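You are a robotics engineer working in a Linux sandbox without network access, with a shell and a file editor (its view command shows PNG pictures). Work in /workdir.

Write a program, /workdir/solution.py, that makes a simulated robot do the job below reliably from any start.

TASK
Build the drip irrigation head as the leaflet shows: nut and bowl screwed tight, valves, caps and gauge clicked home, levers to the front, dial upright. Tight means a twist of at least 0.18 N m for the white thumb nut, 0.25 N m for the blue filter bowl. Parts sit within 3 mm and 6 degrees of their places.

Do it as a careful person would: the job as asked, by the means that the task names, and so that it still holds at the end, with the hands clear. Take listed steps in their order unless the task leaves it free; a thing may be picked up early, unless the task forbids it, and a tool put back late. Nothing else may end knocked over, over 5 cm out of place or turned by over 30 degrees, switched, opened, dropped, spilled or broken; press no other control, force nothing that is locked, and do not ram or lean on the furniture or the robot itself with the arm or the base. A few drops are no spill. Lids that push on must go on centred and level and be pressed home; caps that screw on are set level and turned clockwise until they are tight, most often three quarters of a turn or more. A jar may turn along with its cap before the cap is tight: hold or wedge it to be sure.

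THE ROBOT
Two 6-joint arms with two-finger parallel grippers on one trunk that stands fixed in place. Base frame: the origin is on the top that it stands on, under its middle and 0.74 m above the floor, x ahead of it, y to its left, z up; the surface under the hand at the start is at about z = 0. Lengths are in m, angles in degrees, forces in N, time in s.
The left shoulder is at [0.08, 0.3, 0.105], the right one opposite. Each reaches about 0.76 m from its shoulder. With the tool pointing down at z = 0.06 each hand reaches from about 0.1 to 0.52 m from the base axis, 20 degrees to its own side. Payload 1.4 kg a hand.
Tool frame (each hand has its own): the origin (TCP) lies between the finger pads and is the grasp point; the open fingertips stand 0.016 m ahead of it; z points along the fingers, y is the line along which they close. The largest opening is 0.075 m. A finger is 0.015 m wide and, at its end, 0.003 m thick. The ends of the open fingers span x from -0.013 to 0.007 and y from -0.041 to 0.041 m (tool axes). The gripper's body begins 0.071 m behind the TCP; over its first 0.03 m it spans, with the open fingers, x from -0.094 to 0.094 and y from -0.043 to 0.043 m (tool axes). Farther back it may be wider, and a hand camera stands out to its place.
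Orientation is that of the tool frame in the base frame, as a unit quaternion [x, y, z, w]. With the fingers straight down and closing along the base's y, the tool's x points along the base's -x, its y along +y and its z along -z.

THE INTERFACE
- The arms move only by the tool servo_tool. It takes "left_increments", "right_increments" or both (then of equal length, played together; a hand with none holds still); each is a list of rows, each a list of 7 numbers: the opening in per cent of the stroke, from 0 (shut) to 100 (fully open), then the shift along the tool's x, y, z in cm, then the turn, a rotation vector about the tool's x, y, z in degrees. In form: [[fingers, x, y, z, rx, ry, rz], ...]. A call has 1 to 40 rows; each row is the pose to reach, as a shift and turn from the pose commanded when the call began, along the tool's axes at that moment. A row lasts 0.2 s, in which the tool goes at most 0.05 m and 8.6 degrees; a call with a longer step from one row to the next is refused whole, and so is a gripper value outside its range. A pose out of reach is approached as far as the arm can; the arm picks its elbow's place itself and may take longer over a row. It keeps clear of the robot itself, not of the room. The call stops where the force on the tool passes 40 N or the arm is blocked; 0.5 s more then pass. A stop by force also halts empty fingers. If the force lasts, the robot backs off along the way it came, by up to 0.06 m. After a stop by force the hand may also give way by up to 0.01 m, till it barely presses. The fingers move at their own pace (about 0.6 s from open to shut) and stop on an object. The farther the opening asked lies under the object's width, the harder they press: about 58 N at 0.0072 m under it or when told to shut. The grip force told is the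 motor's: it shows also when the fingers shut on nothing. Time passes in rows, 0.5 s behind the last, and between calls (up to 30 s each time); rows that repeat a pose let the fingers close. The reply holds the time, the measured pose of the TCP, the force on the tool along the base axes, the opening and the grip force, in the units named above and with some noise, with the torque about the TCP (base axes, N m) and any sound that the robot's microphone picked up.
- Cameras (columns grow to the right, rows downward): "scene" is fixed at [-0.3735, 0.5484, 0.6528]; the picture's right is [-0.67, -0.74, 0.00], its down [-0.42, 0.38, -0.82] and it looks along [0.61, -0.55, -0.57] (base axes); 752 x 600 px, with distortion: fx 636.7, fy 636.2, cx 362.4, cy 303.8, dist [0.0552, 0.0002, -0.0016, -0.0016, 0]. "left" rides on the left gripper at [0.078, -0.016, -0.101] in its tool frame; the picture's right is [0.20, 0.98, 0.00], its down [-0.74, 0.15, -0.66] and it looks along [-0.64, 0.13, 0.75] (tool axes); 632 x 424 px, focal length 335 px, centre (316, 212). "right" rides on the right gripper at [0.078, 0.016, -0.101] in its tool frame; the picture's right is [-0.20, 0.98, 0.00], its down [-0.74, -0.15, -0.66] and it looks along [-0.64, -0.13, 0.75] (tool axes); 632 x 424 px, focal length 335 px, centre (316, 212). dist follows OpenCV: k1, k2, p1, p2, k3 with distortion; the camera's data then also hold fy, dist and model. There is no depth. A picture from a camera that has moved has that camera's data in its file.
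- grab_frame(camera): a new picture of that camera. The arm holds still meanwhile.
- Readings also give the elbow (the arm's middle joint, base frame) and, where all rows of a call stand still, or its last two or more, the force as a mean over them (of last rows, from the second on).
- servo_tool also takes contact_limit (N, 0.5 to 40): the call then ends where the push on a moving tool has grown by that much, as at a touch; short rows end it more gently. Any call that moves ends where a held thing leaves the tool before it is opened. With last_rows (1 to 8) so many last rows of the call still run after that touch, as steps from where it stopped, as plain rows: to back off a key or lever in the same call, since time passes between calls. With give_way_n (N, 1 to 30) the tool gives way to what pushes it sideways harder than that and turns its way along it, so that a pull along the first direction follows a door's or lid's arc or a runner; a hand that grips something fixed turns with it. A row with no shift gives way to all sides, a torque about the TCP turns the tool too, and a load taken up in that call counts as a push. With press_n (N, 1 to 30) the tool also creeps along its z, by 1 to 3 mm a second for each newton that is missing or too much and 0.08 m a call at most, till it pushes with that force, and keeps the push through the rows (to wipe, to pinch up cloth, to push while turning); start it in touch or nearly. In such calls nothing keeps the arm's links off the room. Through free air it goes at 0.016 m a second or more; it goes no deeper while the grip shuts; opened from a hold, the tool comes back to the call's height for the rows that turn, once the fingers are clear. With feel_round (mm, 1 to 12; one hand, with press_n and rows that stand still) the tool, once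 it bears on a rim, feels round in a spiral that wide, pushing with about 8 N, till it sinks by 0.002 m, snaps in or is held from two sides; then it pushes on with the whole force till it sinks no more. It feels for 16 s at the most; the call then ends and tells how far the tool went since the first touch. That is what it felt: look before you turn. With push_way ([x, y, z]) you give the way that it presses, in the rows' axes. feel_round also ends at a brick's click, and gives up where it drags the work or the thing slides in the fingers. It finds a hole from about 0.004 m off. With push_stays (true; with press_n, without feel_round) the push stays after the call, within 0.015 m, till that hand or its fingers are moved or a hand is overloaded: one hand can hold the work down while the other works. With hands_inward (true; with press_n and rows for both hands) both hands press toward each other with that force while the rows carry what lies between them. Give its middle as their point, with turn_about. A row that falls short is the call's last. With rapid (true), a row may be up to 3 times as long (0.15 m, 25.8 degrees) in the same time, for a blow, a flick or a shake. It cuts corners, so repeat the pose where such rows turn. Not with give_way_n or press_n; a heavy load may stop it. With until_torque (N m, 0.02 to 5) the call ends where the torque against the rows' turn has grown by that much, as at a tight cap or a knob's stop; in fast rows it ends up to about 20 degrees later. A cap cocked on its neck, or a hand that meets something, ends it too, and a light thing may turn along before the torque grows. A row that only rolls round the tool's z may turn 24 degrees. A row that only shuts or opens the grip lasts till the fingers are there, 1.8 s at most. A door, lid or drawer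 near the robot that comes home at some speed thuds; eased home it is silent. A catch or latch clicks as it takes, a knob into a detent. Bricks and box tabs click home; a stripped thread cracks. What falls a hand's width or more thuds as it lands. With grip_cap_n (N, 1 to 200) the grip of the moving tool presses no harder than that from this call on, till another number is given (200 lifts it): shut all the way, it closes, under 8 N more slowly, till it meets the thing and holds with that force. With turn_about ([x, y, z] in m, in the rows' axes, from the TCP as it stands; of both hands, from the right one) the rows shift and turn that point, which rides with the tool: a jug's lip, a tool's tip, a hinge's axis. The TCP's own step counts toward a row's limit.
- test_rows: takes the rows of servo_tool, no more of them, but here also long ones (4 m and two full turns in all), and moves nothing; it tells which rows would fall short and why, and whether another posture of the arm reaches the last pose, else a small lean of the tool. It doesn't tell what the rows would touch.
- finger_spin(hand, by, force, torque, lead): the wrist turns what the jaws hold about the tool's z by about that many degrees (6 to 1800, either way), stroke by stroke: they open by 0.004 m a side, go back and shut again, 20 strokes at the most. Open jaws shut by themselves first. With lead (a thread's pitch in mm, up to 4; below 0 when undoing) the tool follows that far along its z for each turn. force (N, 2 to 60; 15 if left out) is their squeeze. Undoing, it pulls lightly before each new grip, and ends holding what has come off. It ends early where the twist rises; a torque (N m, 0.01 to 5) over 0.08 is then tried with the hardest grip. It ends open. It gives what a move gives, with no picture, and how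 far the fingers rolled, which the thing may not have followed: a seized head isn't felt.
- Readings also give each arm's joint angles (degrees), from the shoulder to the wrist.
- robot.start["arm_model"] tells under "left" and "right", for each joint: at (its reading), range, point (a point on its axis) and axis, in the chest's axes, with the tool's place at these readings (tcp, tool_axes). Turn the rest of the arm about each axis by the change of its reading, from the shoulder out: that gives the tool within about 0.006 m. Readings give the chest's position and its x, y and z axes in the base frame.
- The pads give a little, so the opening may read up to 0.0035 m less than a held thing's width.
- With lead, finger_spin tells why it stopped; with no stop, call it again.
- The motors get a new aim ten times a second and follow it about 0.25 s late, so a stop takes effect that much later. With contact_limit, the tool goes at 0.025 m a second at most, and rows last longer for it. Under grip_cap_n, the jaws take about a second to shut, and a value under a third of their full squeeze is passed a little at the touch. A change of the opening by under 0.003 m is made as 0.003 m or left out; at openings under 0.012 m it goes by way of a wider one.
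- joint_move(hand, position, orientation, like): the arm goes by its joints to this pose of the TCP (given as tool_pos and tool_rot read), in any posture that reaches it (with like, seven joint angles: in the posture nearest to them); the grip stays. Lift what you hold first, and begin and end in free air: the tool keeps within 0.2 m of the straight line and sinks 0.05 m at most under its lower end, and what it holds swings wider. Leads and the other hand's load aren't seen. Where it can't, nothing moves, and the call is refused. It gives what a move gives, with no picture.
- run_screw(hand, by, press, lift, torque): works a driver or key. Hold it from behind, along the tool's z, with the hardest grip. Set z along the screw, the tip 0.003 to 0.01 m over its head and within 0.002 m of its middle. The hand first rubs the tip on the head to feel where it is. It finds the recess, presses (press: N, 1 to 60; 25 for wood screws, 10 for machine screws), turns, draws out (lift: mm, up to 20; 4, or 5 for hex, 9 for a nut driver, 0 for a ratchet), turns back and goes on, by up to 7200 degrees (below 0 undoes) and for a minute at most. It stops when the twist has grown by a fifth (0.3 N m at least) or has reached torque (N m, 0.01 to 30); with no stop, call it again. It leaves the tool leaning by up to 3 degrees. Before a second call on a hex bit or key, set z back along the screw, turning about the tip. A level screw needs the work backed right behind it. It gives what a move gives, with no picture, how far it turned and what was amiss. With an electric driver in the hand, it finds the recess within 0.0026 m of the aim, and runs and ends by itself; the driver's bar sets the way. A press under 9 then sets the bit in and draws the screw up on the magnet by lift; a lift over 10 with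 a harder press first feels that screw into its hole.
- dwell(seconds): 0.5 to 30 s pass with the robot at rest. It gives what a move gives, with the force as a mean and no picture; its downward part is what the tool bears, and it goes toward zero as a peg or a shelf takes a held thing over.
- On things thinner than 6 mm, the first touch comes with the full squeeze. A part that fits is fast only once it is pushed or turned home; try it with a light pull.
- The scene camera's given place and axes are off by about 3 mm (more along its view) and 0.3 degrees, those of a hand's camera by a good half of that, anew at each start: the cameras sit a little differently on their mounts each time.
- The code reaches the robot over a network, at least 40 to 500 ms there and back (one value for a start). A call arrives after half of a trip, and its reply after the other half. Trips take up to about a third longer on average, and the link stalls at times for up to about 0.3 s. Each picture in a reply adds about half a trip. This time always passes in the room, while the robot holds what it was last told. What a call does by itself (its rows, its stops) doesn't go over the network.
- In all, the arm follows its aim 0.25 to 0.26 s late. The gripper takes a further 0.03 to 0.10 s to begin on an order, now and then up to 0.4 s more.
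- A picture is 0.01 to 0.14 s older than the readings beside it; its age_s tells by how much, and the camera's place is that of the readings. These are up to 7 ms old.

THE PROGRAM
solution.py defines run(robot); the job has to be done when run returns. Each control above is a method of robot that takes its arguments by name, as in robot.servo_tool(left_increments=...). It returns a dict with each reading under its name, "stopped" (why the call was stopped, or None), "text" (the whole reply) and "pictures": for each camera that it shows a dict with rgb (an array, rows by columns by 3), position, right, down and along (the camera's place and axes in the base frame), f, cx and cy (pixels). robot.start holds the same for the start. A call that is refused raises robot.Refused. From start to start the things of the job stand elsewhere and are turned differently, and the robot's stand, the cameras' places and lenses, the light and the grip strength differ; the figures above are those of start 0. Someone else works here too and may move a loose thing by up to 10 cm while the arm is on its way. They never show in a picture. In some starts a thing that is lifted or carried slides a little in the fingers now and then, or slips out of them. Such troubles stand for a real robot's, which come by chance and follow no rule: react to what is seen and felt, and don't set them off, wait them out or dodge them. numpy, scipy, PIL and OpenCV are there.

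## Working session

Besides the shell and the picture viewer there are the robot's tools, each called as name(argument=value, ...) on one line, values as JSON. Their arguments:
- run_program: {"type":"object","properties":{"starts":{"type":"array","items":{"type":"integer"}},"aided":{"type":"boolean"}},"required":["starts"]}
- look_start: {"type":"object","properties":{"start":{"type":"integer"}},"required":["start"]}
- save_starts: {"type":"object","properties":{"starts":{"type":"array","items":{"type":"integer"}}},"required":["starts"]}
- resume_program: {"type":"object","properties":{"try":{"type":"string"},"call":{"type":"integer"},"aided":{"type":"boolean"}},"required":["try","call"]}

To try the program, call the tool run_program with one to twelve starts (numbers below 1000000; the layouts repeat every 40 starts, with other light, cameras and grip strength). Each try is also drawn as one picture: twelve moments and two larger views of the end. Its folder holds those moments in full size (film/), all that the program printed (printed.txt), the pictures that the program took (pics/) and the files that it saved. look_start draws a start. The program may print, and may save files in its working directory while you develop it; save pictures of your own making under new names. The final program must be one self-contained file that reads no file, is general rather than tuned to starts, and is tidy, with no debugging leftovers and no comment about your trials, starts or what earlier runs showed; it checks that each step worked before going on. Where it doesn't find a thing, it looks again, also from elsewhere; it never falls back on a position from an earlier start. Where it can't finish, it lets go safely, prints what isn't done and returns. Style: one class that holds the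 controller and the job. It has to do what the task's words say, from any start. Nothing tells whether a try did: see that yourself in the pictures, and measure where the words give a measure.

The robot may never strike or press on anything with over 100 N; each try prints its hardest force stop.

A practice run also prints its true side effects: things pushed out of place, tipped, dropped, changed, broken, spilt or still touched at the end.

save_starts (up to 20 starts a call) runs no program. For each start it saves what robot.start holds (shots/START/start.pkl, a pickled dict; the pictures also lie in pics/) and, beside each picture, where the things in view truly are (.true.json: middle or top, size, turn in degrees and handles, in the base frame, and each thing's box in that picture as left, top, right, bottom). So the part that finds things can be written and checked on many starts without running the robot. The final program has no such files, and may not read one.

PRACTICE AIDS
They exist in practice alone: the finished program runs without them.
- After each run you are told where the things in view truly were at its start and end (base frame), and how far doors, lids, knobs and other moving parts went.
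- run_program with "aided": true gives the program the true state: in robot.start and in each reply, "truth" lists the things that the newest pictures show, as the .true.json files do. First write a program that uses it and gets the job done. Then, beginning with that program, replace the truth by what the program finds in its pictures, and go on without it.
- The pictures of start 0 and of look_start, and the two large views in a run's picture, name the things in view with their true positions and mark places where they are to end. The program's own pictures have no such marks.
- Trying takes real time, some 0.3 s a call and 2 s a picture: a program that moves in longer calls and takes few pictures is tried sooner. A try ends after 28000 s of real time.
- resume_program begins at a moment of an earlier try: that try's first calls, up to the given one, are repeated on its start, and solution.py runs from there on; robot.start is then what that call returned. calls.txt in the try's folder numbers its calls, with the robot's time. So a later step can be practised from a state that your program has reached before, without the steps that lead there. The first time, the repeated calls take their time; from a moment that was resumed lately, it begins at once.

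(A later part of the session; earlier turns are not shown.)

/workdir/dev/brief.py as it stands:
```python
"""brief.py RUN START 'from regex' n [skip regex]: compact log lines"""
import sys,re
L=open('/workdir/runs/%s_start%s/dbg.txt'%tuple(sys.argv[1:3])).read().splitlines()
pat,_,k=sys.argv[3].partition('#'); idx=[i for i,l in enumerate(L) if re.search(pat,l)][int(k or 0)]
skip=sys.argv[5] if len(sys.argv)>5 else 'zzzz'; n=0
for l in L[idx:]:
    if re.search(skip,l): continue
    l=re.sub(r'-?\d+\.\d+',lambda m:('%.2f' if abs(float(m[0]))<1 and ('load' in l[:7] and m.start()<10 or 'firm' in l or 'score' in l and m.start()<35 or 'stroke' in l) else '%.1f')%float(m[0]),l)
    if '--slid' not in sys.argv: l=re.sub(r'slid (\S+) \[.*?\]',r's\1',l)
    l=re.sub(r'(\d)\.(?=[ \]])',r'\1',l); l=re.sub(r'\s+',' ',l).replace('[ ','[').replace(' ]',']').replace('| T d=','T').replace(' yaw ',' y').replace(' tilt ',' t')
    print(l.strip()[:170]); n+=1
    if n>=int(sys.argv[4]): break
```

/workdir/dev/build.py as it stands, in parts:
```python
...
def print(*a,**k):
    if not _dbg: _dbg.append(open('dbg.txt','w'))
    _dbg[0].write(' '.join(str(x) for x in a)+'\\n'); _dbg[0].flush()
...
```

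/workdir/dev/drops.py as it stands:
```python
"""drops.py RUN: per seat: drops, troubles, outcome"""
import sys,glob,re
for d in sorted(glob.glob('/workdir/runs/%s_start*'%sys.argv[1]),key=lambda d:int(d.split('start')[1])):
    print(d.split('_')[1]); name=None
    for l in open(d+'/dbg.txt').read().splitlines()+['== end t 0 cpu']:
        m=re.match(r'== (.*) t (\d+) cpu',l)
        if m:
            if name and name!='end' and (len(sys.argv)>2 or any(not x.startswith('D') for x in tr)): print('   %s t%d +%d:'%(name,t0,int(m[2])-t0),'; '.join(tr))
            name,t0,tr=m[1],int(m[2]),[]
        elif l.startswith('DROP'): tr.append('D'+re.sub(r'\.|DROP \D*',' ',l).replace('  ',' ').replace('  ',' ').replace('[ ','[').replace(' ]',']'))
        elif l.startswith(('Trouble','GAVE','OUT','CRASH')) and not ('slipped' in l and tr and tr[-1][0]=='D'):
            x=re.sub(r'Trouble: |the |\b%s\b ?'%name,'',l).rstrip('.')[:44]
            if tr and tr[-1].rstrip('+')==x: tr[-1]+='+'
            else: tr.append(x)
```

```bash
cd /workdir && cat src/26_parts.py
```

```text
# How things look against the bench: their range of brightness, two hue parts, and the spread of these.
TINTS = np.array([[-0.55, 0.1, 0, 0, 0.07], [0.16, 1, -0.05, -0.16, 0.07], [-3, -0.6, -0.07, -0.21, 0.11],
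                  [-1.4, -0.05, 0.23, 0.35, 0.09], [-2, -0.25, 1.0, 0.45, 0.22], [-1.5, -0.15, 0.63, 1.05, 0.15],
                  [-1.7, 0, 0.2, 1.1, 0.25], [-2, -0.25, -0.88, 0, 0.24], [-1.8, -0.2, -0.52, -0.98, 0.28]], np.float32)
PLAIN, WHITE = range(2)


def misfits(tint):
    """How unlike each of the tints a colour code is."""
    low, high, first, second, width = TINTS.T.reshape((5, -1) + (1,) * (tint.ndim - 1))
    beyond = np.maximum(low - tint[..., 0], 0) + np.maximum(tint[..., 0] - high, 0)
    return (beyond / 0.06) ** 2 + ((tint[..., 1] - first) ** 2 + (tint[..., 2] - second) ** 2) / width ** 2


def tint_of(colour):
    return misfits(colour_code(np.log((np.asarray(colour) + 12.0) / np.add(COLOURS["bench"], 12)))).argmin(0)


def enlarged(view, values, stride):
    small = values.reshape(tuple(-(-view.size[::-1] // stride)) + values.shape[1:]).astype(np.float32)
    return cv2.warpAffine(small, np.eye(2, 3) * stride, tuple(view.size), borderMode=cv2.BORDER_REPLICATE)


def grown(mask, radius):
    return cv2.dilate(np.uint8(mask), cv2.getStructuringElement(cv2.MORPH_ELLIPSE, (2 * radius + 1,) * 2)) > 0


def weigh_colours(view, bench, known, unknown):
    """Notes, for each tint and pixel, how much better it explains the picture than the bench and the known solids.

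    The looks of the unknown solids, and of all beyond the bench, say nothing.
    """
    eye, ways = view.pose[:3, 3], rays(view, pixel_grid(view, 3))
    solids = joined(known, unknown)
    depth, which, colour = cast(solids, eye, ways)
    spots = apply(inverse(bench), eye + depth[:, None] * ways)[:, :2]
    strange = (which >= len(known)) | ((spots < BENCH_TOP[0]) | (spots > BENCH_TOP[1])).any(1) | (depth > 0.75)
    hand = grown(enlarged(view, np.isfinite(screen_depth(view, ways)), 3) > 0.2, 2)
    strange = grown(enlarged(view, strange, 3) > 0.2, 4)
    code = colour_code(np.log(view.image + 12))
    bare = (enlarged(view, which < 0, 3) > 0.9) & ~strange & ~hand
    typical = np.median(code[bare], 0) if bare.sum() > 500 else np.float32([5.0, 0.14, 0.32])
    bare &= (np.abs(code - typical - [-0.16, 0, 0]) < [0.36, 0.1, 0.13]).all(-1)
    sums = cv2.blur(np.float32(np.dstack([code - typical, np.ones(bare.shape)]) * bare[..., None]), (61, 61))
    sums = cv2.blur(sums, (61, 61))
    view.misfits = np.minimum(misfits(code - typical - sums[..., :3] / (sums[..., 3:] + 0.02)), 9)
    tints = np.where(which < 0, PLAIN, tint_of(colour))
    shiny = (which >= 0) & solids["shiny"][which]
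    explained = np.where(strange, np.float32(4), np.float32(9))
    for tint, misfit in enumerate(view.misfits):
        shown = grown(enlarged(view, (tints == tint) | shiny & (tint <= WHITE), 3) > 0.2, 2)
        explained = np.where(shown & ~strange, np.minimum(explained, misfit), explained)
    view.gains = np.clip((explained - view.misfits) / 5, -1, 1) * ~hand
    view.unexplained = ~strange


def silhouette(view, shape, others, count=26):
    """Pixels at which the shape shows, with their tints, the area of each and the share that is not hidden."""
    eye, middle = view.pose[:3, 3], shape["centre"].mean(0)
    radius = (length(shape["centre"] - middle) + length(shape["half"][:, 1:])).max()
    corners = project(view, middle + radius * np.vstack([view.pose[:3, :3].T, -view.pose[:3, :3].T]))
    low, high = corners.min(0), corners.max(0)
    pixels = lattice(*np.linspace(low - 0.08 * (high - low), high + 0.08 * (high - low), count).T)
    ways = rays(view, pixels)
    depth, which, colour = cast(shape, eye, ways)
    pixels, ways, depth, colour = (values[which >= 0] for values in (pixels, ways, depth, colour))
    open_ = inside(view, pixels, 0) & np.isinf(screen_depth(view, ways))
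    shown = open_ & (cast(others, eye, ways)[0] > depth - 0.002)
    tints = tint_of(colour)
    return SimpleNamespace(pixels=pixels[shown], tints=tints[shown], area=np.prod(1.16 * (high - low) / (count - 1)),
                           share=shown.sum() / max(len(shown), 1), whole=open_.sum() / max(len(shown), 1))


def gain_of(view, outline, shifts=np.zeros((1, 2))):
    """The area, in pixels, that a silhouette explains at each of the shifts."""
    counted = outline.tints != PLAIN
    x, y = np.moveaxis(np.rint(outline.pixels[counted, None] + shifts).astype(int), -1, 0)
    within = (x >= 0) & (y >= 0) & (x < view.size[0]) & (y < view.size[1])
    return (view.gains[outline.tints[counted, None], y * within, x * within] * within).sum(0) * outline.area


def bare_share(view, outline):
    """The share of a silhouette in which the bench shows instead."""
    x, y = np.rint(outline.pixels[outline.tints != PLAIN]).astype(int).T
    return np.mean(view.misfits[PLAIN, y, x] < 3) if len(x) else 0.0


def propped(kind, p):
    """Whether the part leans otherwise than it does on a level top."""
    tilts = [angle_between(rest[:3, 2], Z) for rest in kind.rests[:1 if kind is RING else None]]
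    return np.abs(angle_between(p[:3, 2], Z) - np.array(tilts)).min() > 8 * DEG


def tipped(view, kind, p):
    """The pose tipped to all sides, with its middle at the same pixel and its lowest point at the same height."""
    middle, foot = apply(p, kind.middle), lowest_point(placed(kind.shape, p))
    for number, side in enumerate(heading(np.arange(12) * 30 * DEG)):
        leaning = motion(middle, np.r_[0, 0, 0, (14, 30)[number % 2] * DEG * side]) @ p
        height = middle[2] + foot - lowest_point(placed(kind.shape, leaning))
        yield shifted(leaning, on_plane(view, project(view, middle), height) - middle)


def resting_doubt(kind, p, reach):
    """How a part that rests at that pose may lie otherwise, as the covariance of a twist about its foot."""
    upright = abs(p[2, 2]) > 0.95
    spin = 0.01 if kind.turns == 0 or kind is GAUGE else 15
    doubt = spread([reach, reach, 0.6 * MM], np.array([0.3, 0.3, 0.01] if upright else [1.5, 1.5, 10]) * DEG)
    doubt[3:, 3:] += np.outer(p[:3, 2], p[:3, 2]) * (spin * DEG) ** 2
    if p[2, 3] > 0.004 and upright and p[2, 2] > 0:
        doubt[3:5, 3:5] += np.eye(2) * (2.5 * DEG) ** 2
    if propped(kind, p):
        doubt += spread([0, 0, 2 * MM], [4 * DEG, 4 * DEG, 0]) * (1 if kind is RING else 2.5)
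    return spread_at(doubt, pose(apply(p, kind.middle)), p[:3, 3])


def read_dial(view, p):
    """The gauge's pose, turned so that it agrees with the dial's needle and figures; None if they don't show."""
    angles = np.arange(0, 360, 3) * DEG
    points = apply(p, np.arange(5, 14)[:, None, None] * MM * heading(angles) + 0.0438 * Z)
    rim = points[-1, ::5]
    if unit(view.pose[:3, 3] - rim[0]) @ p[:3, 2] < 0.4 or not in_sight(view, rim, joined()).all():
        return None
    darkness = -np.log(sample(view.image, project(view, points))[..., 1] + 12)
    darkness -= np.mean([np.roll(darkness, k, 1) for k in range(-7, 8)], 0)
    needle, figures = darkness[:4].mean(0), darkness[6:].mean(0)
    best = needle.argmax()
    if needle[best] < 0.01 + 1.8 * needle[np.abs(wrap(angles - angles[best])) > 25 * DEG].max():
        return None
    rough = angles[best] - 135 * DEG
    fine = np.angle(figures @ np.exp(8j * angles)) / 8
    return p @ pose(axes=about(2, rough + wrap(fine - rough, 45 * DEG)))


def read_barbs(view, p):
    """The head's pose, turned so that its barbs lie on dark lines that stand out; None if that is unclear."""
    if unit(view.pose[:3, 3] - p[:3, 3]) @ p[:3, 2] < 0.5:
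        return None
    angles = np.arange(0, 360, 1.5) * DEG
    barbs = apply(p, 0.0078 * heading(angles + 45 * DEG) + np.arange(22, 31, 1.5)[:, None, None] * MM * Z)
    across = unit(np.cross(p[:3, 2], barbs - view.pose[:3, 3]))
    left, middle, right = (np.log(sample(view.image, project(view, barbs + k * MM * across)) + 12)
                           for k in (-2.8, 0, 2.8))
    ridge = np.sqrt(((left - middle) * (right - middle)).mean(-1).clip(0, 0.15 ** 2))
    merit = (ridge - 0.2 * middle.mean(-1)).reshape(-1, 60).mean(0)
    merit = np.mean([np.roll(merit, k) for k in range(-6, 7)], 0)
    best = angles[merit.argmax()]
    lead = merit.max() - merit[np.abs(wrap(angles[:60] - best, 90 * DEG)) > 22 * DEG].max()
    view.lead = lead  # dev
    return p @ pose(axes=about(2, wrap(best, 90 * DEG))) if lead > 0.04 else None


def read_turn(view, kind, p):
    """The pose with the turn about the part's axis that the view shows, or None."""
    return read_dial(view, p) if kind is GAUGE else read_barbs(view, p) if kind is HEAD else p


def turned_like(p, old, share=1.0):
    """The pose, turned about its own axis by that share of the way to the old one."""
    across = old[:3, 0] @ p[:3, :3]
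    return p @ pose(axes=about(2, share * np.arctan2(across[1], across[0])))


def wrong_end(view, kind, p):
    """From 0 to 1: how clearly a cap or a head shows the camera its other end than the pose has it."""
    facing = unit(view.pose[:3, 3] - apply(p, kind.middle)) @ p[:3, 2]
    level = (kind.shape[1]["centre"][2] + kind.shape[1]["half"][2]) * (facing > 0)
    circles = [radius * heading(np.arange(12) * 30 * DEG) + level * Z for radius in (0.003, 0.0098)]
    middle, rim = (np.median(np.log(sample(view.image, project(view, apply(p, circle))) + 12)) for circle in circles)
    hollow = np.clip((rim - middle - 0.1) / 0.25, 0, 1)
    return abs(hollow - (facing < 0)) * min(abs(facing) / 0.25, 1)


def judge(view, kind, guess, others):
    """Fits a resting part near the guess, and tells how well its edges and its colours bear that out."""
    fit = fit_model(view, kind.shape, guess, resting_doubt(kind, guess, 4 * MM), others, 0, (4, 2.5, 2))
    fit.kind, fit.outline = kind, silhouette(view, placed(kind.shape, fit.pose), others, 40)
    fit.gain = gain_of(view, fit.outline)[0]
    fit.cover = fit.gain / (fit.outline.area * max((fit.outline.tints != PLAIN).sum(), 1))
    fit.merit = fit.gain * (0.25 + fit.score)
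    if kind is CAP or kind is HEAD:
        fit.merit *= (1 - 0.35 * wrong_end(view, kind, fit.pose)) * (0.9 if fit.pose[2, 2] < -0.5 else 1)
    if kind is not RING and propped(kind, fit.pose):
        fit.merit *= 0.8
    fit.quality = fit.score * fit.outline.share ** 2 / length(fit.pose[:3, 3] - view.pose[:3, 3])
    return fit


def find_ring(view, guesses, others):
    """The best fit of the ring near any of the guesses."""
    doubt = spread(np.array([1.2, 1.2, 2]) * MM, np.array([4, 4, 0.01]) * DEG)
    rough = [fit_model(view, RING.shape, guess, doubt, others, 0, (4,)) for guess in guesses]
    rough.sort(key=lambda fit: -fit.score)
    return best_fit(fit_model(view, RING.shape, fit.pose, doubt, others, 0, (3, 2, 2)) for fit in rough[:6])


def guesses_at(view, kind, pixel, size, stations, others, tops):
    """The likeliest poses of a part that shows at that pixel: at its stations, or resting at the heights tops."""
    trials = []
    scale = view.f / length(on_plane(view, pixel, 0.015) - view.pose[:3, 3])
    reach = 0.3 * max(kind.height, kind.width) * scale + 0.25 * size
    shifts = lattice(*[np.linspace(-reach, reach, 15)] * 2)
    spins = np.arange(0, 360 / kind.turns, 20) * DEG if kind.turns and kind is not GAUGE else np.zeros(1)
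    for rest, top in product(kind.rests, tops):
        height = apply(rest, kind.middle)[2]
        found = []
        for yaw in spins if abs(rest[2, 2]) > 0.95 else np.arange(0, 360, 20) * DEG:
            p = pose(on_plane(view, pixel, top + height) - height * Z, about(2, yaw)) @ rest
            gains = gain_of(view, silhouette(view, placed(kind.shape, p), others[:0], 20), shifts)
            best = on_plane(view, pixel + shifts[gains.argmax()], top + height)
            room, room_below = distance_to(others, best - np.outer([0, height + MM], Z))
            if (kind is RING or room > 0) and (top == 0 or room_below < 0.004):
                found.append((gains.max(), pose(best - height * Z, about(2, yaw)) @ rest))
        trials += sorted(found, key=lambda trial: -trial[0])[:1 if abs(rest[2, 2]) > 0.95 else 3]
    shifts *= (3 if kind.racked or kind is RING else 0.009 * scale) / reach
    for station in stations:
        middle = apply(station, kind.middle)
        if length(project(view, middle) - pixel) < kind.height * scale + size:
            found = station @ pose(axes=about(2, spins))
            gains = np.array([gain_of(view, silhouette(view, placed(kind.shape, p), others), shifts) for p in found])
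            spin, shift = np.unravel_index((gains * (1 - 0.002 * length(shifts))).argmax(), gains.shape)
            best = on_plane(view, project(view, middle) + shifts[shift], middle[2])
            trials.append((1.15 * gains[spin, shift], shifted(found[spin], best - middle)))
    return trials


def mark_explained(view, shape):
    """Takes the pixels that a part shows at out of the further search."""
    outline = silhouette(view, shape, shape[:0], 60)
    mask = np.zeros(view.unexplained.shape, np.uint8)
    for x, y in np.rint(outline.pixels).astype(int):
        cv2.circle(mask, (x, y), 2 + int(np.sqrt(outline.area)), 1, -1)
    view.unexplained &= mask == 0
    view.gains[:, mask > 0] = np.minimum(view.gains[:, mask > 0], 0)


def explain_patch(view, kinds, pixel, size, stations, others, fallen):
    """The fit that best explains a patch of colour, if any.

    A part of the kind that may have fallen is also looked for on the fixtures, and propped up by something.
    """
    trials = [(gain, kind, p) for kind in kinds for gain, p in
              guesses_at(view, kind, pixel, size, stations(kind), others, TOPS if kind is fallen else [0])]
    trials.sort(key=lambda trial: -trial[0])
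    fits = [judge(view, kind, p, others) for gain, kind, p in trials[:6 if fallen is None else 10]
            if gain > 0.75 * trials[0][0] > 0]
    fits.sort(key=lambda fit: -fit.merit)
    for fit in fits[:3]:
        if fit.kind is fallen and fits[0].score < 0.7 and fit.cover > 0.3:
            room = distance_to(others, apply(fit.pose, fallen.middle[None]))[0]
            if room < max(fallen.height, fallen.width) / 2 + 0.01:
                fits += [judge(view, fallen, p, others) for p in tipped(view, fallen, fit.pose)]
    if fits and hasattr(view, 'tried'): view.tried.append((max(fits, key=lambda fit: fit.merit), fits))  # dev
    return max(fits, key=lambda fit: fit.merit, default=None)


def find_parts(view, kinds, stations, others, wanted, fallen):
    """Fits of the parts that explain the patches of colour which are still unexplained."""
    found = []
    for tint in dict.fromkeys(tint_of(COLOURS[kind.colour]) for kind in kinds):
        rivals = [kind for kind in kinds if tint_of(COLOURS[kind.colour]) == tint]
        tried = np.zeros(view.unexplained.shape, bool)
        for _ in range(14):
            patches = np.uint8((view.gains[tint] > 0.6) & (view.misfits[tint] < 4) & view.unexplained & ~tried)
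            patches = cv2.morphologyEx(patches, cv2.MORPH_OPEN, np.ones((2, 2)))
            _, labels, stats, centres = cv2.connectedComponentsWithStats(patches)
            spots = on_plane(view, centres, 0.015)
            areas = stats[:, 4] * (length(spots - view.pose[:3, 3]) / view.f) ** 2
            areas[0] = 0
            areas *= [area > 6e-5 and wanted(spot) for area, spot in zip(areas, spots)]
            if not areas.any():
                break
            best = areas.argmax()
            fit = explain_patch(view, rivals, centres[best], stats[best, 2:4].max(), stations, others, fallen)
            if (fit is not None and fit.score > 0.35 and fit.outline.share > 0.45 and fit.outline.whole > 0.62
                    and fit.cover > (0.15 if fit.kind is fallen and fit.score > 0.65 else 0.45)):
                found.append(fit)
                mark_explained(view, placed(fit.kind.shape, fit.pose))
                others = joined(others, placed(fit.kind.shape, fit.pose))
            else:
                tried |= labels == best
    return found
```

```bash
cd /workdir && ls runs/038_start400 && cat dev/logger.py dev/x_dev.py | head -80; grep -l "left the tool" runs/03*/calls.txt | head -30; grep -h "left the tool" runs/035*/calls.txt runs/034*/calls.txt runs/033*/calls.txt | cut -c1-400 | head
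```

```text
calls.txt
dbg.txt
film
film.png
log.pkl
pics
printed.txt
solution.py
class Logged:
    """dev only: records every call and reply"""
    def __init__(self, robot):
        self._r = robot; self.Refused = robot.Refused; self.start = robot.start
        self.log = [('start', {}, self._strip(robot.start))]
    def _strip(self, r):
        d = {k: v for k, v in r.items() if k != 'pictures'}
        d['pictures'] = {c: {k: v for k, v in p.items() if k != 'rgb'} for c, p in r.get('pictures', {}).items()}
        return d
    def __getattr__(self, name):
        f = getattr(self._r, name)
        def call(**kw):
            try:
                r = f(**kw)
            except self.Refused as e:
                self.log.append((name, kw, {'refused': str(e)})); raise
            self.log.append((name, kw, self._strip(r)))
            return r
        return call
    def note(self, what, /, **kw):
        self.log.append(('note:' + what, kw, {}))
    def save(self):
        import pickle
        pickle.dump(self.log, open('log.pkl', 'wb'))
KIND_OF={'ring':RING,'pack':PACK,'nut':NUT,'cap':CAP,'bowl':BOWL,'gauge':GAUGE,'head':HEAD}
def kind_of(t):
    w=t['name'].split(); return VALVES[w[0]] if w[-1]=='valve' else KIND_OF.get(w[-1])
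def true_origin(A):
    c=[t for t in A.robot.start['truth'] if 'ring' in t['name']]
    if c: return np.array([c[0]['centre'][0]+0.02,c[0]['centre'][1]-0.29,0])
    if not hasattr(A,'origin0'):
        c=[t for t in (A.truth or []) if 'ring' in t['name']]
        if not c: return A.bench[:3,3]
        A.origin0=np.array([c[0]['centre'][0]+0.02,c[0]['centre'][1]-0.29,0])
    return A.origin0
def versus(A,kind,p):
    if not A.truth or not A.robot.start.get('truth'): return ''
    c=[t for t in A.truth if kind_of(t) is kind]
    if not c: return '| -'
    mid=apply(pose(true_origin(A))@inverse(A.bench)@p,kind.middle+[-0.008*kind.lever,0,0])
    t=min(c,key=lambda t:length(mid-t['centre']))
    return '| T d=%s yaw %.0f tilt %.0f z %.0f'%(((t['centre']-mid)/MM).round(0),t['yaw'],t['tilt'],t['foot_top_z'][0]/MM)
def clock(A): return [r['t'] for n,k,r in A.robot.log if 't' in r][-1]
```

```bash
cd /workdir && python3 dev/drops.py 038
```

```text
start400
   pack t308 +350: D 335 [0 135 134]; has slid and hangs by its end; slipped out of fingers; does not sit right+++++; GAVE UP 
   pack t658 +345: D 688 [0 135 141]; does not sit right+++++; GAVE UP 
   pack t1003 +273: does not come down to its place; does not sit right++++; GAVE UP 
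   nut t1276 +468: D 1286 [-62 401 0]; does not go in+; D 1556 [-62 75 133]; does not go in
   bowl t1744 +206: D 1769 [60 394 158]; does not come down to its place
start401
   red valve t405 +206: D 429 [139 -253 39]; fingers do not get round part+
   head t1268 +255: D 1292 [3 -402 120]; does not show clearly+
   head t1523 +482: no is to be seen+; cannot be gripped where it lies; no is to be seen; GAVE UP 
start402
start403
   head t531 +105: D 550 [-1 -18 128]; has slid and hangs by its end
start404
start415
   red valve t350 +84: D 372 [129 -256 26]; slid through fingers
   yellow valve t619 +320: D 646 [128 -321 29]; does not come down to its place++++
start424
   pack t214 +77: is not where it was seen; D 238 [74 234 118]
   pack t291 +51: is not where it was seen; D 325 [2 135 143]
   pack t342 +118: D 361 [-13 128 193]; is not where it was seen
start425
   gauge t74 +373: D 114 [135 -41 101]; does not show clearly; D 213 [59 -44 61]; slid through fingers; does not show clearly
   green valve t984 +365: D 999 [1 -174 129]; cannot be gripped where it lies+; left arm was held up on its way; cannot be gripped where it lies+; no is to be seen; GAVE UP 
   head t1399 +225: D 1422 [-0 -71 160]; does not show clearly+; fingers do not get round part; does not show clearly++; GAVE UP 
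   head t1624 +189: fingers stand on something; does not show clearly++; fingers do not get round part; does not show clearly; fingers stand on something; GAVE UP 
start426
   pack t351 +299: D 373 [-1 136 134]; has slid and hangs by its end; right arm was held up on its way; slipped out of fingers; does not sit right++++; GAVE UP 
   pack t650 +306: D 672 [66 366 142]; does not show clearly; does not sit right+; cannot be gripped where it lies; does not sit right+; GAVE UP 
   pack t956 +371: D 980 [1 137 149]; cannot be gripped where it lies; does not show clearly+; no is to be seen; cannot be gripped where it lies+; GAVE UP 
   pack t1327 +278: does not sit right+; cannot be gripped where it lies; does not show clearly; cannot be gripped where it lies; does not show clearly; GAVE UP 
   nut t1605 +270: D 1622 [64 332 102]; D 1657 [-10 126 191]; is not where it was seen; does not show clearly+; cannot be gripped where it lies; does not show clearly+; GAVE UP 
   bowl t1875 +205: slipped out of fingers; D 1947 [214 210 54]
start430
   pack t306 +533: D 337 [-1 134 134]; has slid and hangs by its end; slipped out of fingers; left arm was held up on its way; left arm fell short; does not go in; GAVE UP 
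   pack t839 +205: D 861 [94 234 356]; left arm was held up on its way; does not go in; does not sit right; left arm was held up on its way; does not sit right; left arm was held up on its way; GAVE UP 
   pack t1044 +257: D 1065 [-8 162 159]; left arm was held up on its way; does not go in; does not sit right; left arm was held up on its way; does not sit right+; GAVE UP 
   pack t1301 +331: is not where it was seen; does not go in+; does not sit right; GAVE UP 
   nut t1632 +211: D 1656 [136 400 146]; left arm was held up on its way; does not show clearly; D 1745 [-178 387 197]; does not show clearly+
   bowl t1843 +-1843: cannot be gripped where it lies; D 1871 [-96 -151 177]; right arm fell short; does not go in; left arm fell short; OUT OF TIME
start433
   gauge t82 +233: D 101 [110 -54 21]; does not show clearly; D 142 [100 -52 39]; does not show clearly
   yellow valve t495 +336: D 512 [130 -320 24]; does not show clearly; no is to be seen; does not show clearly+++; GAVE UP 
start437
   gauge t83 +406: D 103 [-4 53 159]; D 143 [-103 -45 123]; is not where it was seen; did not click home+
   red valve t489 +85: D 511 [131 -255 37]; slid through fingers
   head t1198 +157: D 1223 [129 -288 42]; does not come down to its place; has slid and hangs by its end
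```

```bash
cd /workdir && cat dev/slips.py; python3 - <<'E'
import pickle,glob,re
for d in sorted(glob.glob('runs/0[23]*_start*')):
    try: L=pickle.load(open(d+'/log.pkl','rb'))
    except Exception: continue
    run=d.split('/')[1]
    if run[:3] in('037','038'): continue
    for i,(n,k,r) in enumerate(L):
        if 'left the tool' in str(r.get('text','')) or 'left the tool' in str(r.get('stopped','')):
            print(run,r['t'],r['stopped'],r['left_finger_gap'],r['right_finger_gap'],r['left_tool_pos'] if 'left_increments' in k else r['right_tool_pos'],r.get('heard'),len(k.get('left_increments') or k.get('right_increments') or []))
E
```

```text
"""slips.py RUN..: calls in which the gap of a closed grip changed"""
import sys,glob,pickle,numpy as np
for pat in sys.argv[1:]:
  for f in sorted(glob.glob('/workdir/runs/%s*/log.pkl'%pat)):
    try: L=pickle.load(open(f,'rb'))
    except Exception: continue
    st={}; picks=0
    for n,kw,r in L:
        if n!='servo_tool' or 't' not in r: continue
        nm=[k for k in kw if k.endswith('increments')][0].split('_')[0]; op=kw[nm+'_increments'][-1][0]; g=r[nm+'_finger_gap']*1e3; z=r[nm+'_tool_pos'][2]*1e3
        if op>0: st.pop(nm,None); continue
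        if nm not in st: st[nm]=dict(g=g,z=z,k=0,t=r['t']); picks+=1; continue
        s=st[nm]; s['k']+=1
        if abs(g-s['g'])>2.5 or 'left the tool' in r['text']:
            print(f.split('/')[-2],'t %.0f call %d after grip (%.0fs), gap %.1f->%.1f, z %.0f->%.0f'%(r['t'],s['k'],r['t']-s['t'],s['g'],g,s['z'],z),'left' if 'left the tool' in r['text'] else '',r.get('heard') or ''); s['g']=g
026_start42 856.5 stopped in row 40 (left hand): the held thing left the tool; the commanded pose is now the measured one 0.0 0.075 [0.2599, 0.0268, 0.152] None 40
030_start107 630.3 stopped in row 40 (left hand): the held thing left the tool; the commanded pose is now the measured one 0.0 0.075 [0.2875, 0.1487, 0.1447] None 40
030_start84 1113.6 stopped in row 3 (right hand): the held thing left the tool; the commanded pose is now the measured one 0.0348 0.0 [0.2881, -0.0724, 0.1261] None 3
030_start95 1180.1 stopped in row 7 (right hand): the held thing left the tool; the commanded pose is now the measured one 0.035 0.0 [0.3489, 0.0241, 0.1906] None 14
034_start241 661.1 stopped in row 5 (left hand): the held thing left the tool; the commanded pose is now the measured one 0.0 0.075 [0.4436, 0.2758, 0.1977] thud 27
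```

```bash
cd /workdir && python3 dev/slips.py 02 030 031 032 033 034 | cut -c1-150 | tail -50; grep -h "left the tool" runs/035*/calls.txt | head; head -5 runs/035_start304/calls.txt | cut -c1-300
```

```text
020_start21 t 410 call 5 after grip (13s), gap 56.3->52.6, z 124->125  
020_start21 t 438 call 6 after grip (16s), gap 56.2->51.7, z 124->126  
026_start42 t 856 call 9 after grip (26s), gap 34.5->0.0, z 152->152 left 
030_start107 t 630 call 9 after grip (24s), gap 34.8->0.0, z 146->145 left 
030_start84 t 1100 call 1 after grip (2s), gap 21.8->10.0, z 66->92  
030_start84 t 1114 call 8 after grip (16s), gap 10.0->0.0, z 66->126 left 
030_start95 t 1174 call 1 after grip (2s), gap 22.0->10.3, z 69->101  
030_start95 t 1180 call 3 after grip (8s), gap 10.3->0.0, z 69->191 left 
032_start159 t 1092 call 1 after grip (2s), gap 22.1->10.2, z 64->88  
033_start188 t 1074 call 1 after grip (2s), gap 22.1->11.1, z 64->93  
034_start241 t 661 call 2 after grip (4s), gap 56.1->0.0, z 46->198 left thud
1 2.0 s servo_tool
2 3.4 s servo_tool
3 6.1 s servo_tool
4 8.7 s servo_tool
5 8.9 s grab_frame
```

```bash
cd /workdir && grep -n "COCKED\|^TIPS\|^PADS\|^TOPS\|RACK_HOLES =\|RACK_TOPS =" src/*.py | cut -c1-220; sed -n 95,198p src/10_models.py
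```

```text
src/10_models.py:80:RACK_HOLES = np.array([[130, y, 8] for y in (-45, -125, -190, -255, -320)]) * MM
src/10_models.py:81:RACK_TOPS = np.array([[130, y, 22] for y in (-85, -157, -222, -287)]) * MM
src/10_models.py:83:TOPS = np.array([0, 7.1, 21.3]) * MM
src/10_models.py:145:COCKED = pose(axes=np.array([np.eye(3)] + [turn(tilt * DEG * side) for tilt, count in ((9, 6), (19, 10))
src/30_arm.py:16:PADS = np.array([0, 0, 8]) * MM
src/30_arm.py:17:TIPS = np.array([0, 0, 13.3]) * MM
src/40_job.py:527:                  for p in pose(np.r_[place.pose[:2, 3], rim - 0.003]) @ COCKED]
    *[rod((30, 41.4), 12, "grey", (0, y)) for y in SOCKET_Y.values()],
    *[rod((41.4, 57), 12.3, colour, (0, y), 6.5) for colour, y in SOCKET_Y.items()],
    *[block((13.2 * side, 23 * side), (y - 5, y + 5), (7.1, 28.8), "black")
      for side in (-1, 1) for y in (87, -46, -150)],
    block((114, 146), (-340.3, -19.7), (0, 21.3), "wood"),
    block((118.6, 141.4), (-19.7, 1.2), (0, 2.8), "steel"),
    block((118.6, 141.4), (-361.2, -340.3), (0, 2.8), "steel"),
    rod((0, 10.6), 27, "wood", (-20, 290)),
    rod((10.6, 15.9), 21.2, "wood", (-20, 290)),
    block((-31.4, -8.6), (242.5, 337.5), (0, 2.8), "steel"))


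def lowest_point(shape):
    """Height of the shape's lowest point."""
    slope = np.abs(shape["axes"][:, 2]) * shape["half"]
    reach = np.where(shape["round"], length(slope[:, :2]) + slope[:, 2], slope.sum(1))
    return (shape["centre"][:, 2] - reach).min()


def part_kind(name, colour, shape, height, width, grip, free, rests, turns=0, squeeze=200, rolls=(0,), racked=False):
    """A kind of part, known by its colour.

    It is gripped across its width at the height grip, and the fingertips may go where its height lies within
    free. It rests on the bench at the tilts given and looks the same in so many turns about its axis (0 for any).
    """
    resting = []
    for tilt in rests:
        for roll in rolls if tilt % 180 else (0,):
            p = pose(axes=about(1, tilt * DEG) @ about(2, roll * DEG)) @ pose([0, 0, -height / 2 * MM])
            resting.append(shifted(p, -lowest_point(placed(shape, p)) * Z))
    return SimpleNamespace(name=name, colour=colour, shape=shape, height=height * MM, width=width * MM, grip=grip * MM,
                           free=np.array(free) * MM, rests=resting, turns=turns, squeeze=squeeze, racked=racked,
                           lever=len(rolls) > 1, middle=np.array([0, 0, height / 2]) * MM)


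def valve_kind(colour):
    shape = joined(rod((0, 14.2), 6.1, "black"), rod((14.2, 39.4), 11.1, "black"), rod((39.4, 54.9), 11.2, colour),
                   rod((54.9, 66.3), 5.6, "black"), rod((-17.1, -5), 7.5, colour, (0, 26.3), axis=0),
                   block((-26.1, -17.1), (-2.1, 2.1), (16.3, 37.8), colour))
    return part_kind(colour + " valve", colour, shape, 68, 23, 47, (39, 90), (90, 0), turns=1,
                     rolls=(-100, 0, 100), racked=True)


def ring_poses(foot, ways):
    """The ring round a post: level at the foot, or cocked in one of the ways (tilt, height, shift to the low side)."""
    cocked = [pose(foot * [1, 1, 0] + MM * (height * Z - shift * high), turn(tilt * DEG * np.cross(high, Z)))
              for high in heading(np.arange(0, 360, 30) * DEG) for tilt, height, shift in ways]
    return np.array([pose(foot), *(cocked @ pose(-RING.middle))])


COCKED = pose(axes=np.array([np.eye(3)] + [turn(tilt * DEG * side) for tilt, count in ((9, 6), (19, 10))
                                           for side in heading(np.arange(count) * 360 / count * DEG)]))
RING = part_kind("ring", "rubber", rod((0, 5.5), 29.4, "rubber", bore=24.9), 6, 4.5, 4, (-3, 6), (0, 20, 32))
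PACK = part_kind("pack", "orange", rod((0, 13.2), 20.8, "orange", bore=8.4), 14, 42, 8, (0, 14), (0, 90), squeeze=20)
NUT = part_kind("nut", "white", rod((0, 14), 18, "white", bore=3.9), 15, 36, 8, (0, 15), (0, 90), squeeze=35)
CAP = part_kind("cap", "white", joined(rod((0, 11), 11.4, "white", bore=6.5), rod((11, 16.5), 11.4, "white")),
                18, 23, 9, (0, 18), (0, 90, 180))
BOWL = part_kind("bowl", "bowl", joined(rod((0, 22.3), 29.2, "black", bore=25), rod((22.3, 94.6), 28.2, "bowl"),
                                        rod((94.6, 97.1), 28.2, "black"), rod((97.1, 109.4), 6.7, "black")),
                 111, 57, 66, (0, 111), (0, 90.7))
GAUGE = part_kind("gauge", "black", joined(rod((0, 13.2), 6.2, "brass"), rod((13.2, 27.2), 9, "brass"),
                                           rod((27.2, 43.4), 23.6, "black"), rod((43.4, 43.8), 21.7, "white")),
                  44, 48, 35, (14, 44), (0, 57, 90, 180), turns=1, racked=True)
BARBS = joined(*[rod((20.8, 31), 1.7, "black", (x, y)) for x in (-5.5, 5.5) for y in (-5.5, 5.5)])
HEAD = part_kind("head", "black", joined(rod((0, 13), 12.6, "black", bore=6.5), rod((13, 20.8), 12.6, "black"), BARBS),
                 32, 26, 11, (0, 32), (0, 90, 180), turns=4)
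VALVES = {colour: valve_kind(colour) for colour in SOCKET_Y}
KINDS = (BOWL, *VALVES.values(), RING, PACK, GAUGE, HEAD, NUT, CAP)
RING_ON_STAND = ring_poses(RING_STAND, ((15, 17, 2), (12, 16, 8), (29, 20, 5.5)))
RING_ON_NECK = ring_poses(np.array([0, FILTER_Y, 50]) * MM, ((10, 58, 0), (12, 66, 0), (22, 67, 1.5), (31, 67.5, 4)))

MAST = joined(rod((0, 50), 52, "steel", traced=False), rod((50, 100), 40, "black", traced=False),
              beam(np.array([0, 0, 0.07]), np.array([-0.3, 0, 0.75]), 30))
ARM_FOOT = joined(rod((0, 150), 40, "black", traced=False), block((-38, 38), (-103, 103), (0, 8), "black", False))
HAND = joined(block((-95, 10), (-70, 70), (-100, -55), "black", False),
              block((-45, 10), (-55, 55), (-55, 18), "black", False),
              rod((-170, -100), 42, "black", (-44, 0), traced=False),
              block((10, 102), (-38, 38), (-126, -84), "black", False))

LEAFLET_LEAN = pose(axes=about(1, 28 * DEG))
LEAFLET = joined(placed(block((-3, 12), (-213, 213), (0, 302), "white", False), LEAFLET_LEAN),
                 block((120, 195), (-213, 213), (0, 215), "white", False),
                 block((5, 195), (-213, 213), (0, 10), "white", False))
LEAFLET_PRINT = (" .+...++.........+...       ",
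                 " ...  ...... ..  ....       ",
                 ".     ..    ...    ++     ..",
                 "                            ",
                 "          +                 ",
                 " ##++.    +                 ",
                 "   ..+. .+#..  .+..    +.   ",
                 "      ....++++   .. .  .. . ",
                 ".    .++  .+.... ....     # ",
                 " ..                         ",
                 " ..      .     + .+.  . ... ",
                 " +.      ...  .#+... +#++.. ",
                 " ..+++. .#+..    ..+   ..+. ",
                 "     ..  ...+.......        ",
                 "    #         .. .          ",
                 "   .#  .      ............. ",
                 "   ##++++++   +####+####### ",
                 "  .########   +############ ",
                 "     ..+###+  ............  ",
                 "... ........................")
```

```bash
cd /workdir && python3 dev/brief.py 038 433 '== yellow#1' 40 | cut -c1-200; cat dev/at.py | head -30
```

```text
"""at.py cols scale RUN_startS:t0-t1[:step] ... : pictures by robot time"""
from lib import *
from PIL import Image,ImageDraw
cols,sc=int(sys.argv[1]),float(sys.argv[2]); sel=[]
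for a in sys.argv[3:]:
    run,span,*step=a.split(':'); t0,t1=map(float,span.split('-')); pics,L=runpics('/workdir/runs/'+run)
    sel+=[(run[-3:],f,r['t']) for f,c,r,i in pics if t0<=r['t']<=t1][::int(step[0]) if step else 1]
W,H=int(632*sc),int(424*sc); im=Image.new('RGB',(W*cols,H*((len(sel)+cols-1)//cols)))
for i,(s,f,t) in enumerate(sel):
    p=Image.open(f).convert('RGB').resize((W,H),Image.LANCZOS); ImageDraw.Draw(p).text((3,3),'%s %s t%.0f'%(s,os.path.basename(f)[:-4],t),fill=(255,255,0)); im.paste(p,(W*(i%cols),H*(i//cols)))
im.save('/workdir/v/a.png'); print(len(sel))Traceback (most recent call last):
  File "/workdir/dev/brief.py", line 4, in <module>
    pat,_,k=sys.argv[3].partition('#'); idx=[i for i,l in enumerate(L) if re.search(pat,l)][int(k or 0)]
                                            ~~~~~~~~~~~~~~~~~~~~~~~~~~~~~~~~~~~~~~~~~~~~~~~^^^^^^^^^^^^^
IndexError: list index out of range
```

```bash
cd /workdir && python3 dev/brief.py 038 433 '== yellow' 30 | cut -c1-200; cd dev; OMP_NUM_THREADS=1 python3 at.py 4 0.55 038_start433:510-600
```

```text
== yellow valve t 495 cpu 57 wall 559
seen yellow valve q 2.9 turn_known True T[1 0 -0] y-90 t0 z 8
plan right 0.5 lean 1 change [-5.2 -0.3 -1.3 -0.1 -0.2 -0.5]
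at grasp [-0.3 -0.2 -0.6 0.3 0.3 -0.8] 0.4
DROP yellow valve t 512 [130 -320 24]
Trouble: the yellow valve slipped out of the fingers.
Trouble: the yellow valve does not show clearly.
look right score 0.95 n 17 reach 6 surprise 1.1 moved [0 0 0 0 0 0]
look left score 0.67 n 17 reach 6 surprise 1.0 moved [0 0 -0 0 0 0]
look left score 0.61 n 48 reach 6 surprise 0.9 moved [0 0 -0 0 0 0]
look left score 0.00 n 0 reach 6 surprise 0.0 moved [-0 0 -0 0 0 0]
look left score 0.00 n 0 reach 6 surprise 0.0 moved [0 -0 -0 0 0 0]
look right score 0.86 n 60 reach 6 surprise 0.5 moved [0 -0 -0 0 0 0]
look right score 0.39 n 65 reach 6 surprise 1.7 moved [0 0 -0 0 0 0]
look right score 0.00 n 0 reach 6 surprise 0.0 moved [0 0 -0 0 0 0]
look right score 0.00 n 0 reach 6 surprise 0.0 moved [0 0 -0 0 0 0]
look right score 0.00 n 0 reach 6 surprise 0.0 moved [-0 0 0 0 0 0]
look right score 0.32 n 53 reach 6 surprise 0.7 moved [-0 0 -0 0 0 0]
Trouble: no yellow valve is to be seen.
look right score 0.28 n 56 reach 6 surprise 0.6 moved [0 -0 -0 0 0 0]
look left score 0.00 n 0 reach 6 surprise 0.0 moved [0 0 -0 0 0 0]
look left score 0.00 n 0 reach 6 surprise 0.0 moved [0 0 -0 0 0 0]
look left score 0.00 n 0 reach 6 surprise 0.0 moved [0 0 -0 0 0 0]
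look right score 0.49 n 50 reach 6 surprise 0.4 moved [0 -0 0 0 0 0]
look right score 0.48 n 55 reach 6 surprise 0.2 moved [0 0 -0 0 0 0]
Trouble: the yellow valve does not show clearly.
look right score 0.48 n 44 reach 6 surprise 0.7 moved [0 0 -0 0 0 0]
look right score 0.40 n 59 reach 6 surprise 0.5 moved [0 -0 -0 0 0 0]
look right score 0.34 n 40 reach 6 surprise 0.6 moved [-0 0 -0 0 0 0]
Trouble: the yellow valve does not show clearly.
17
```

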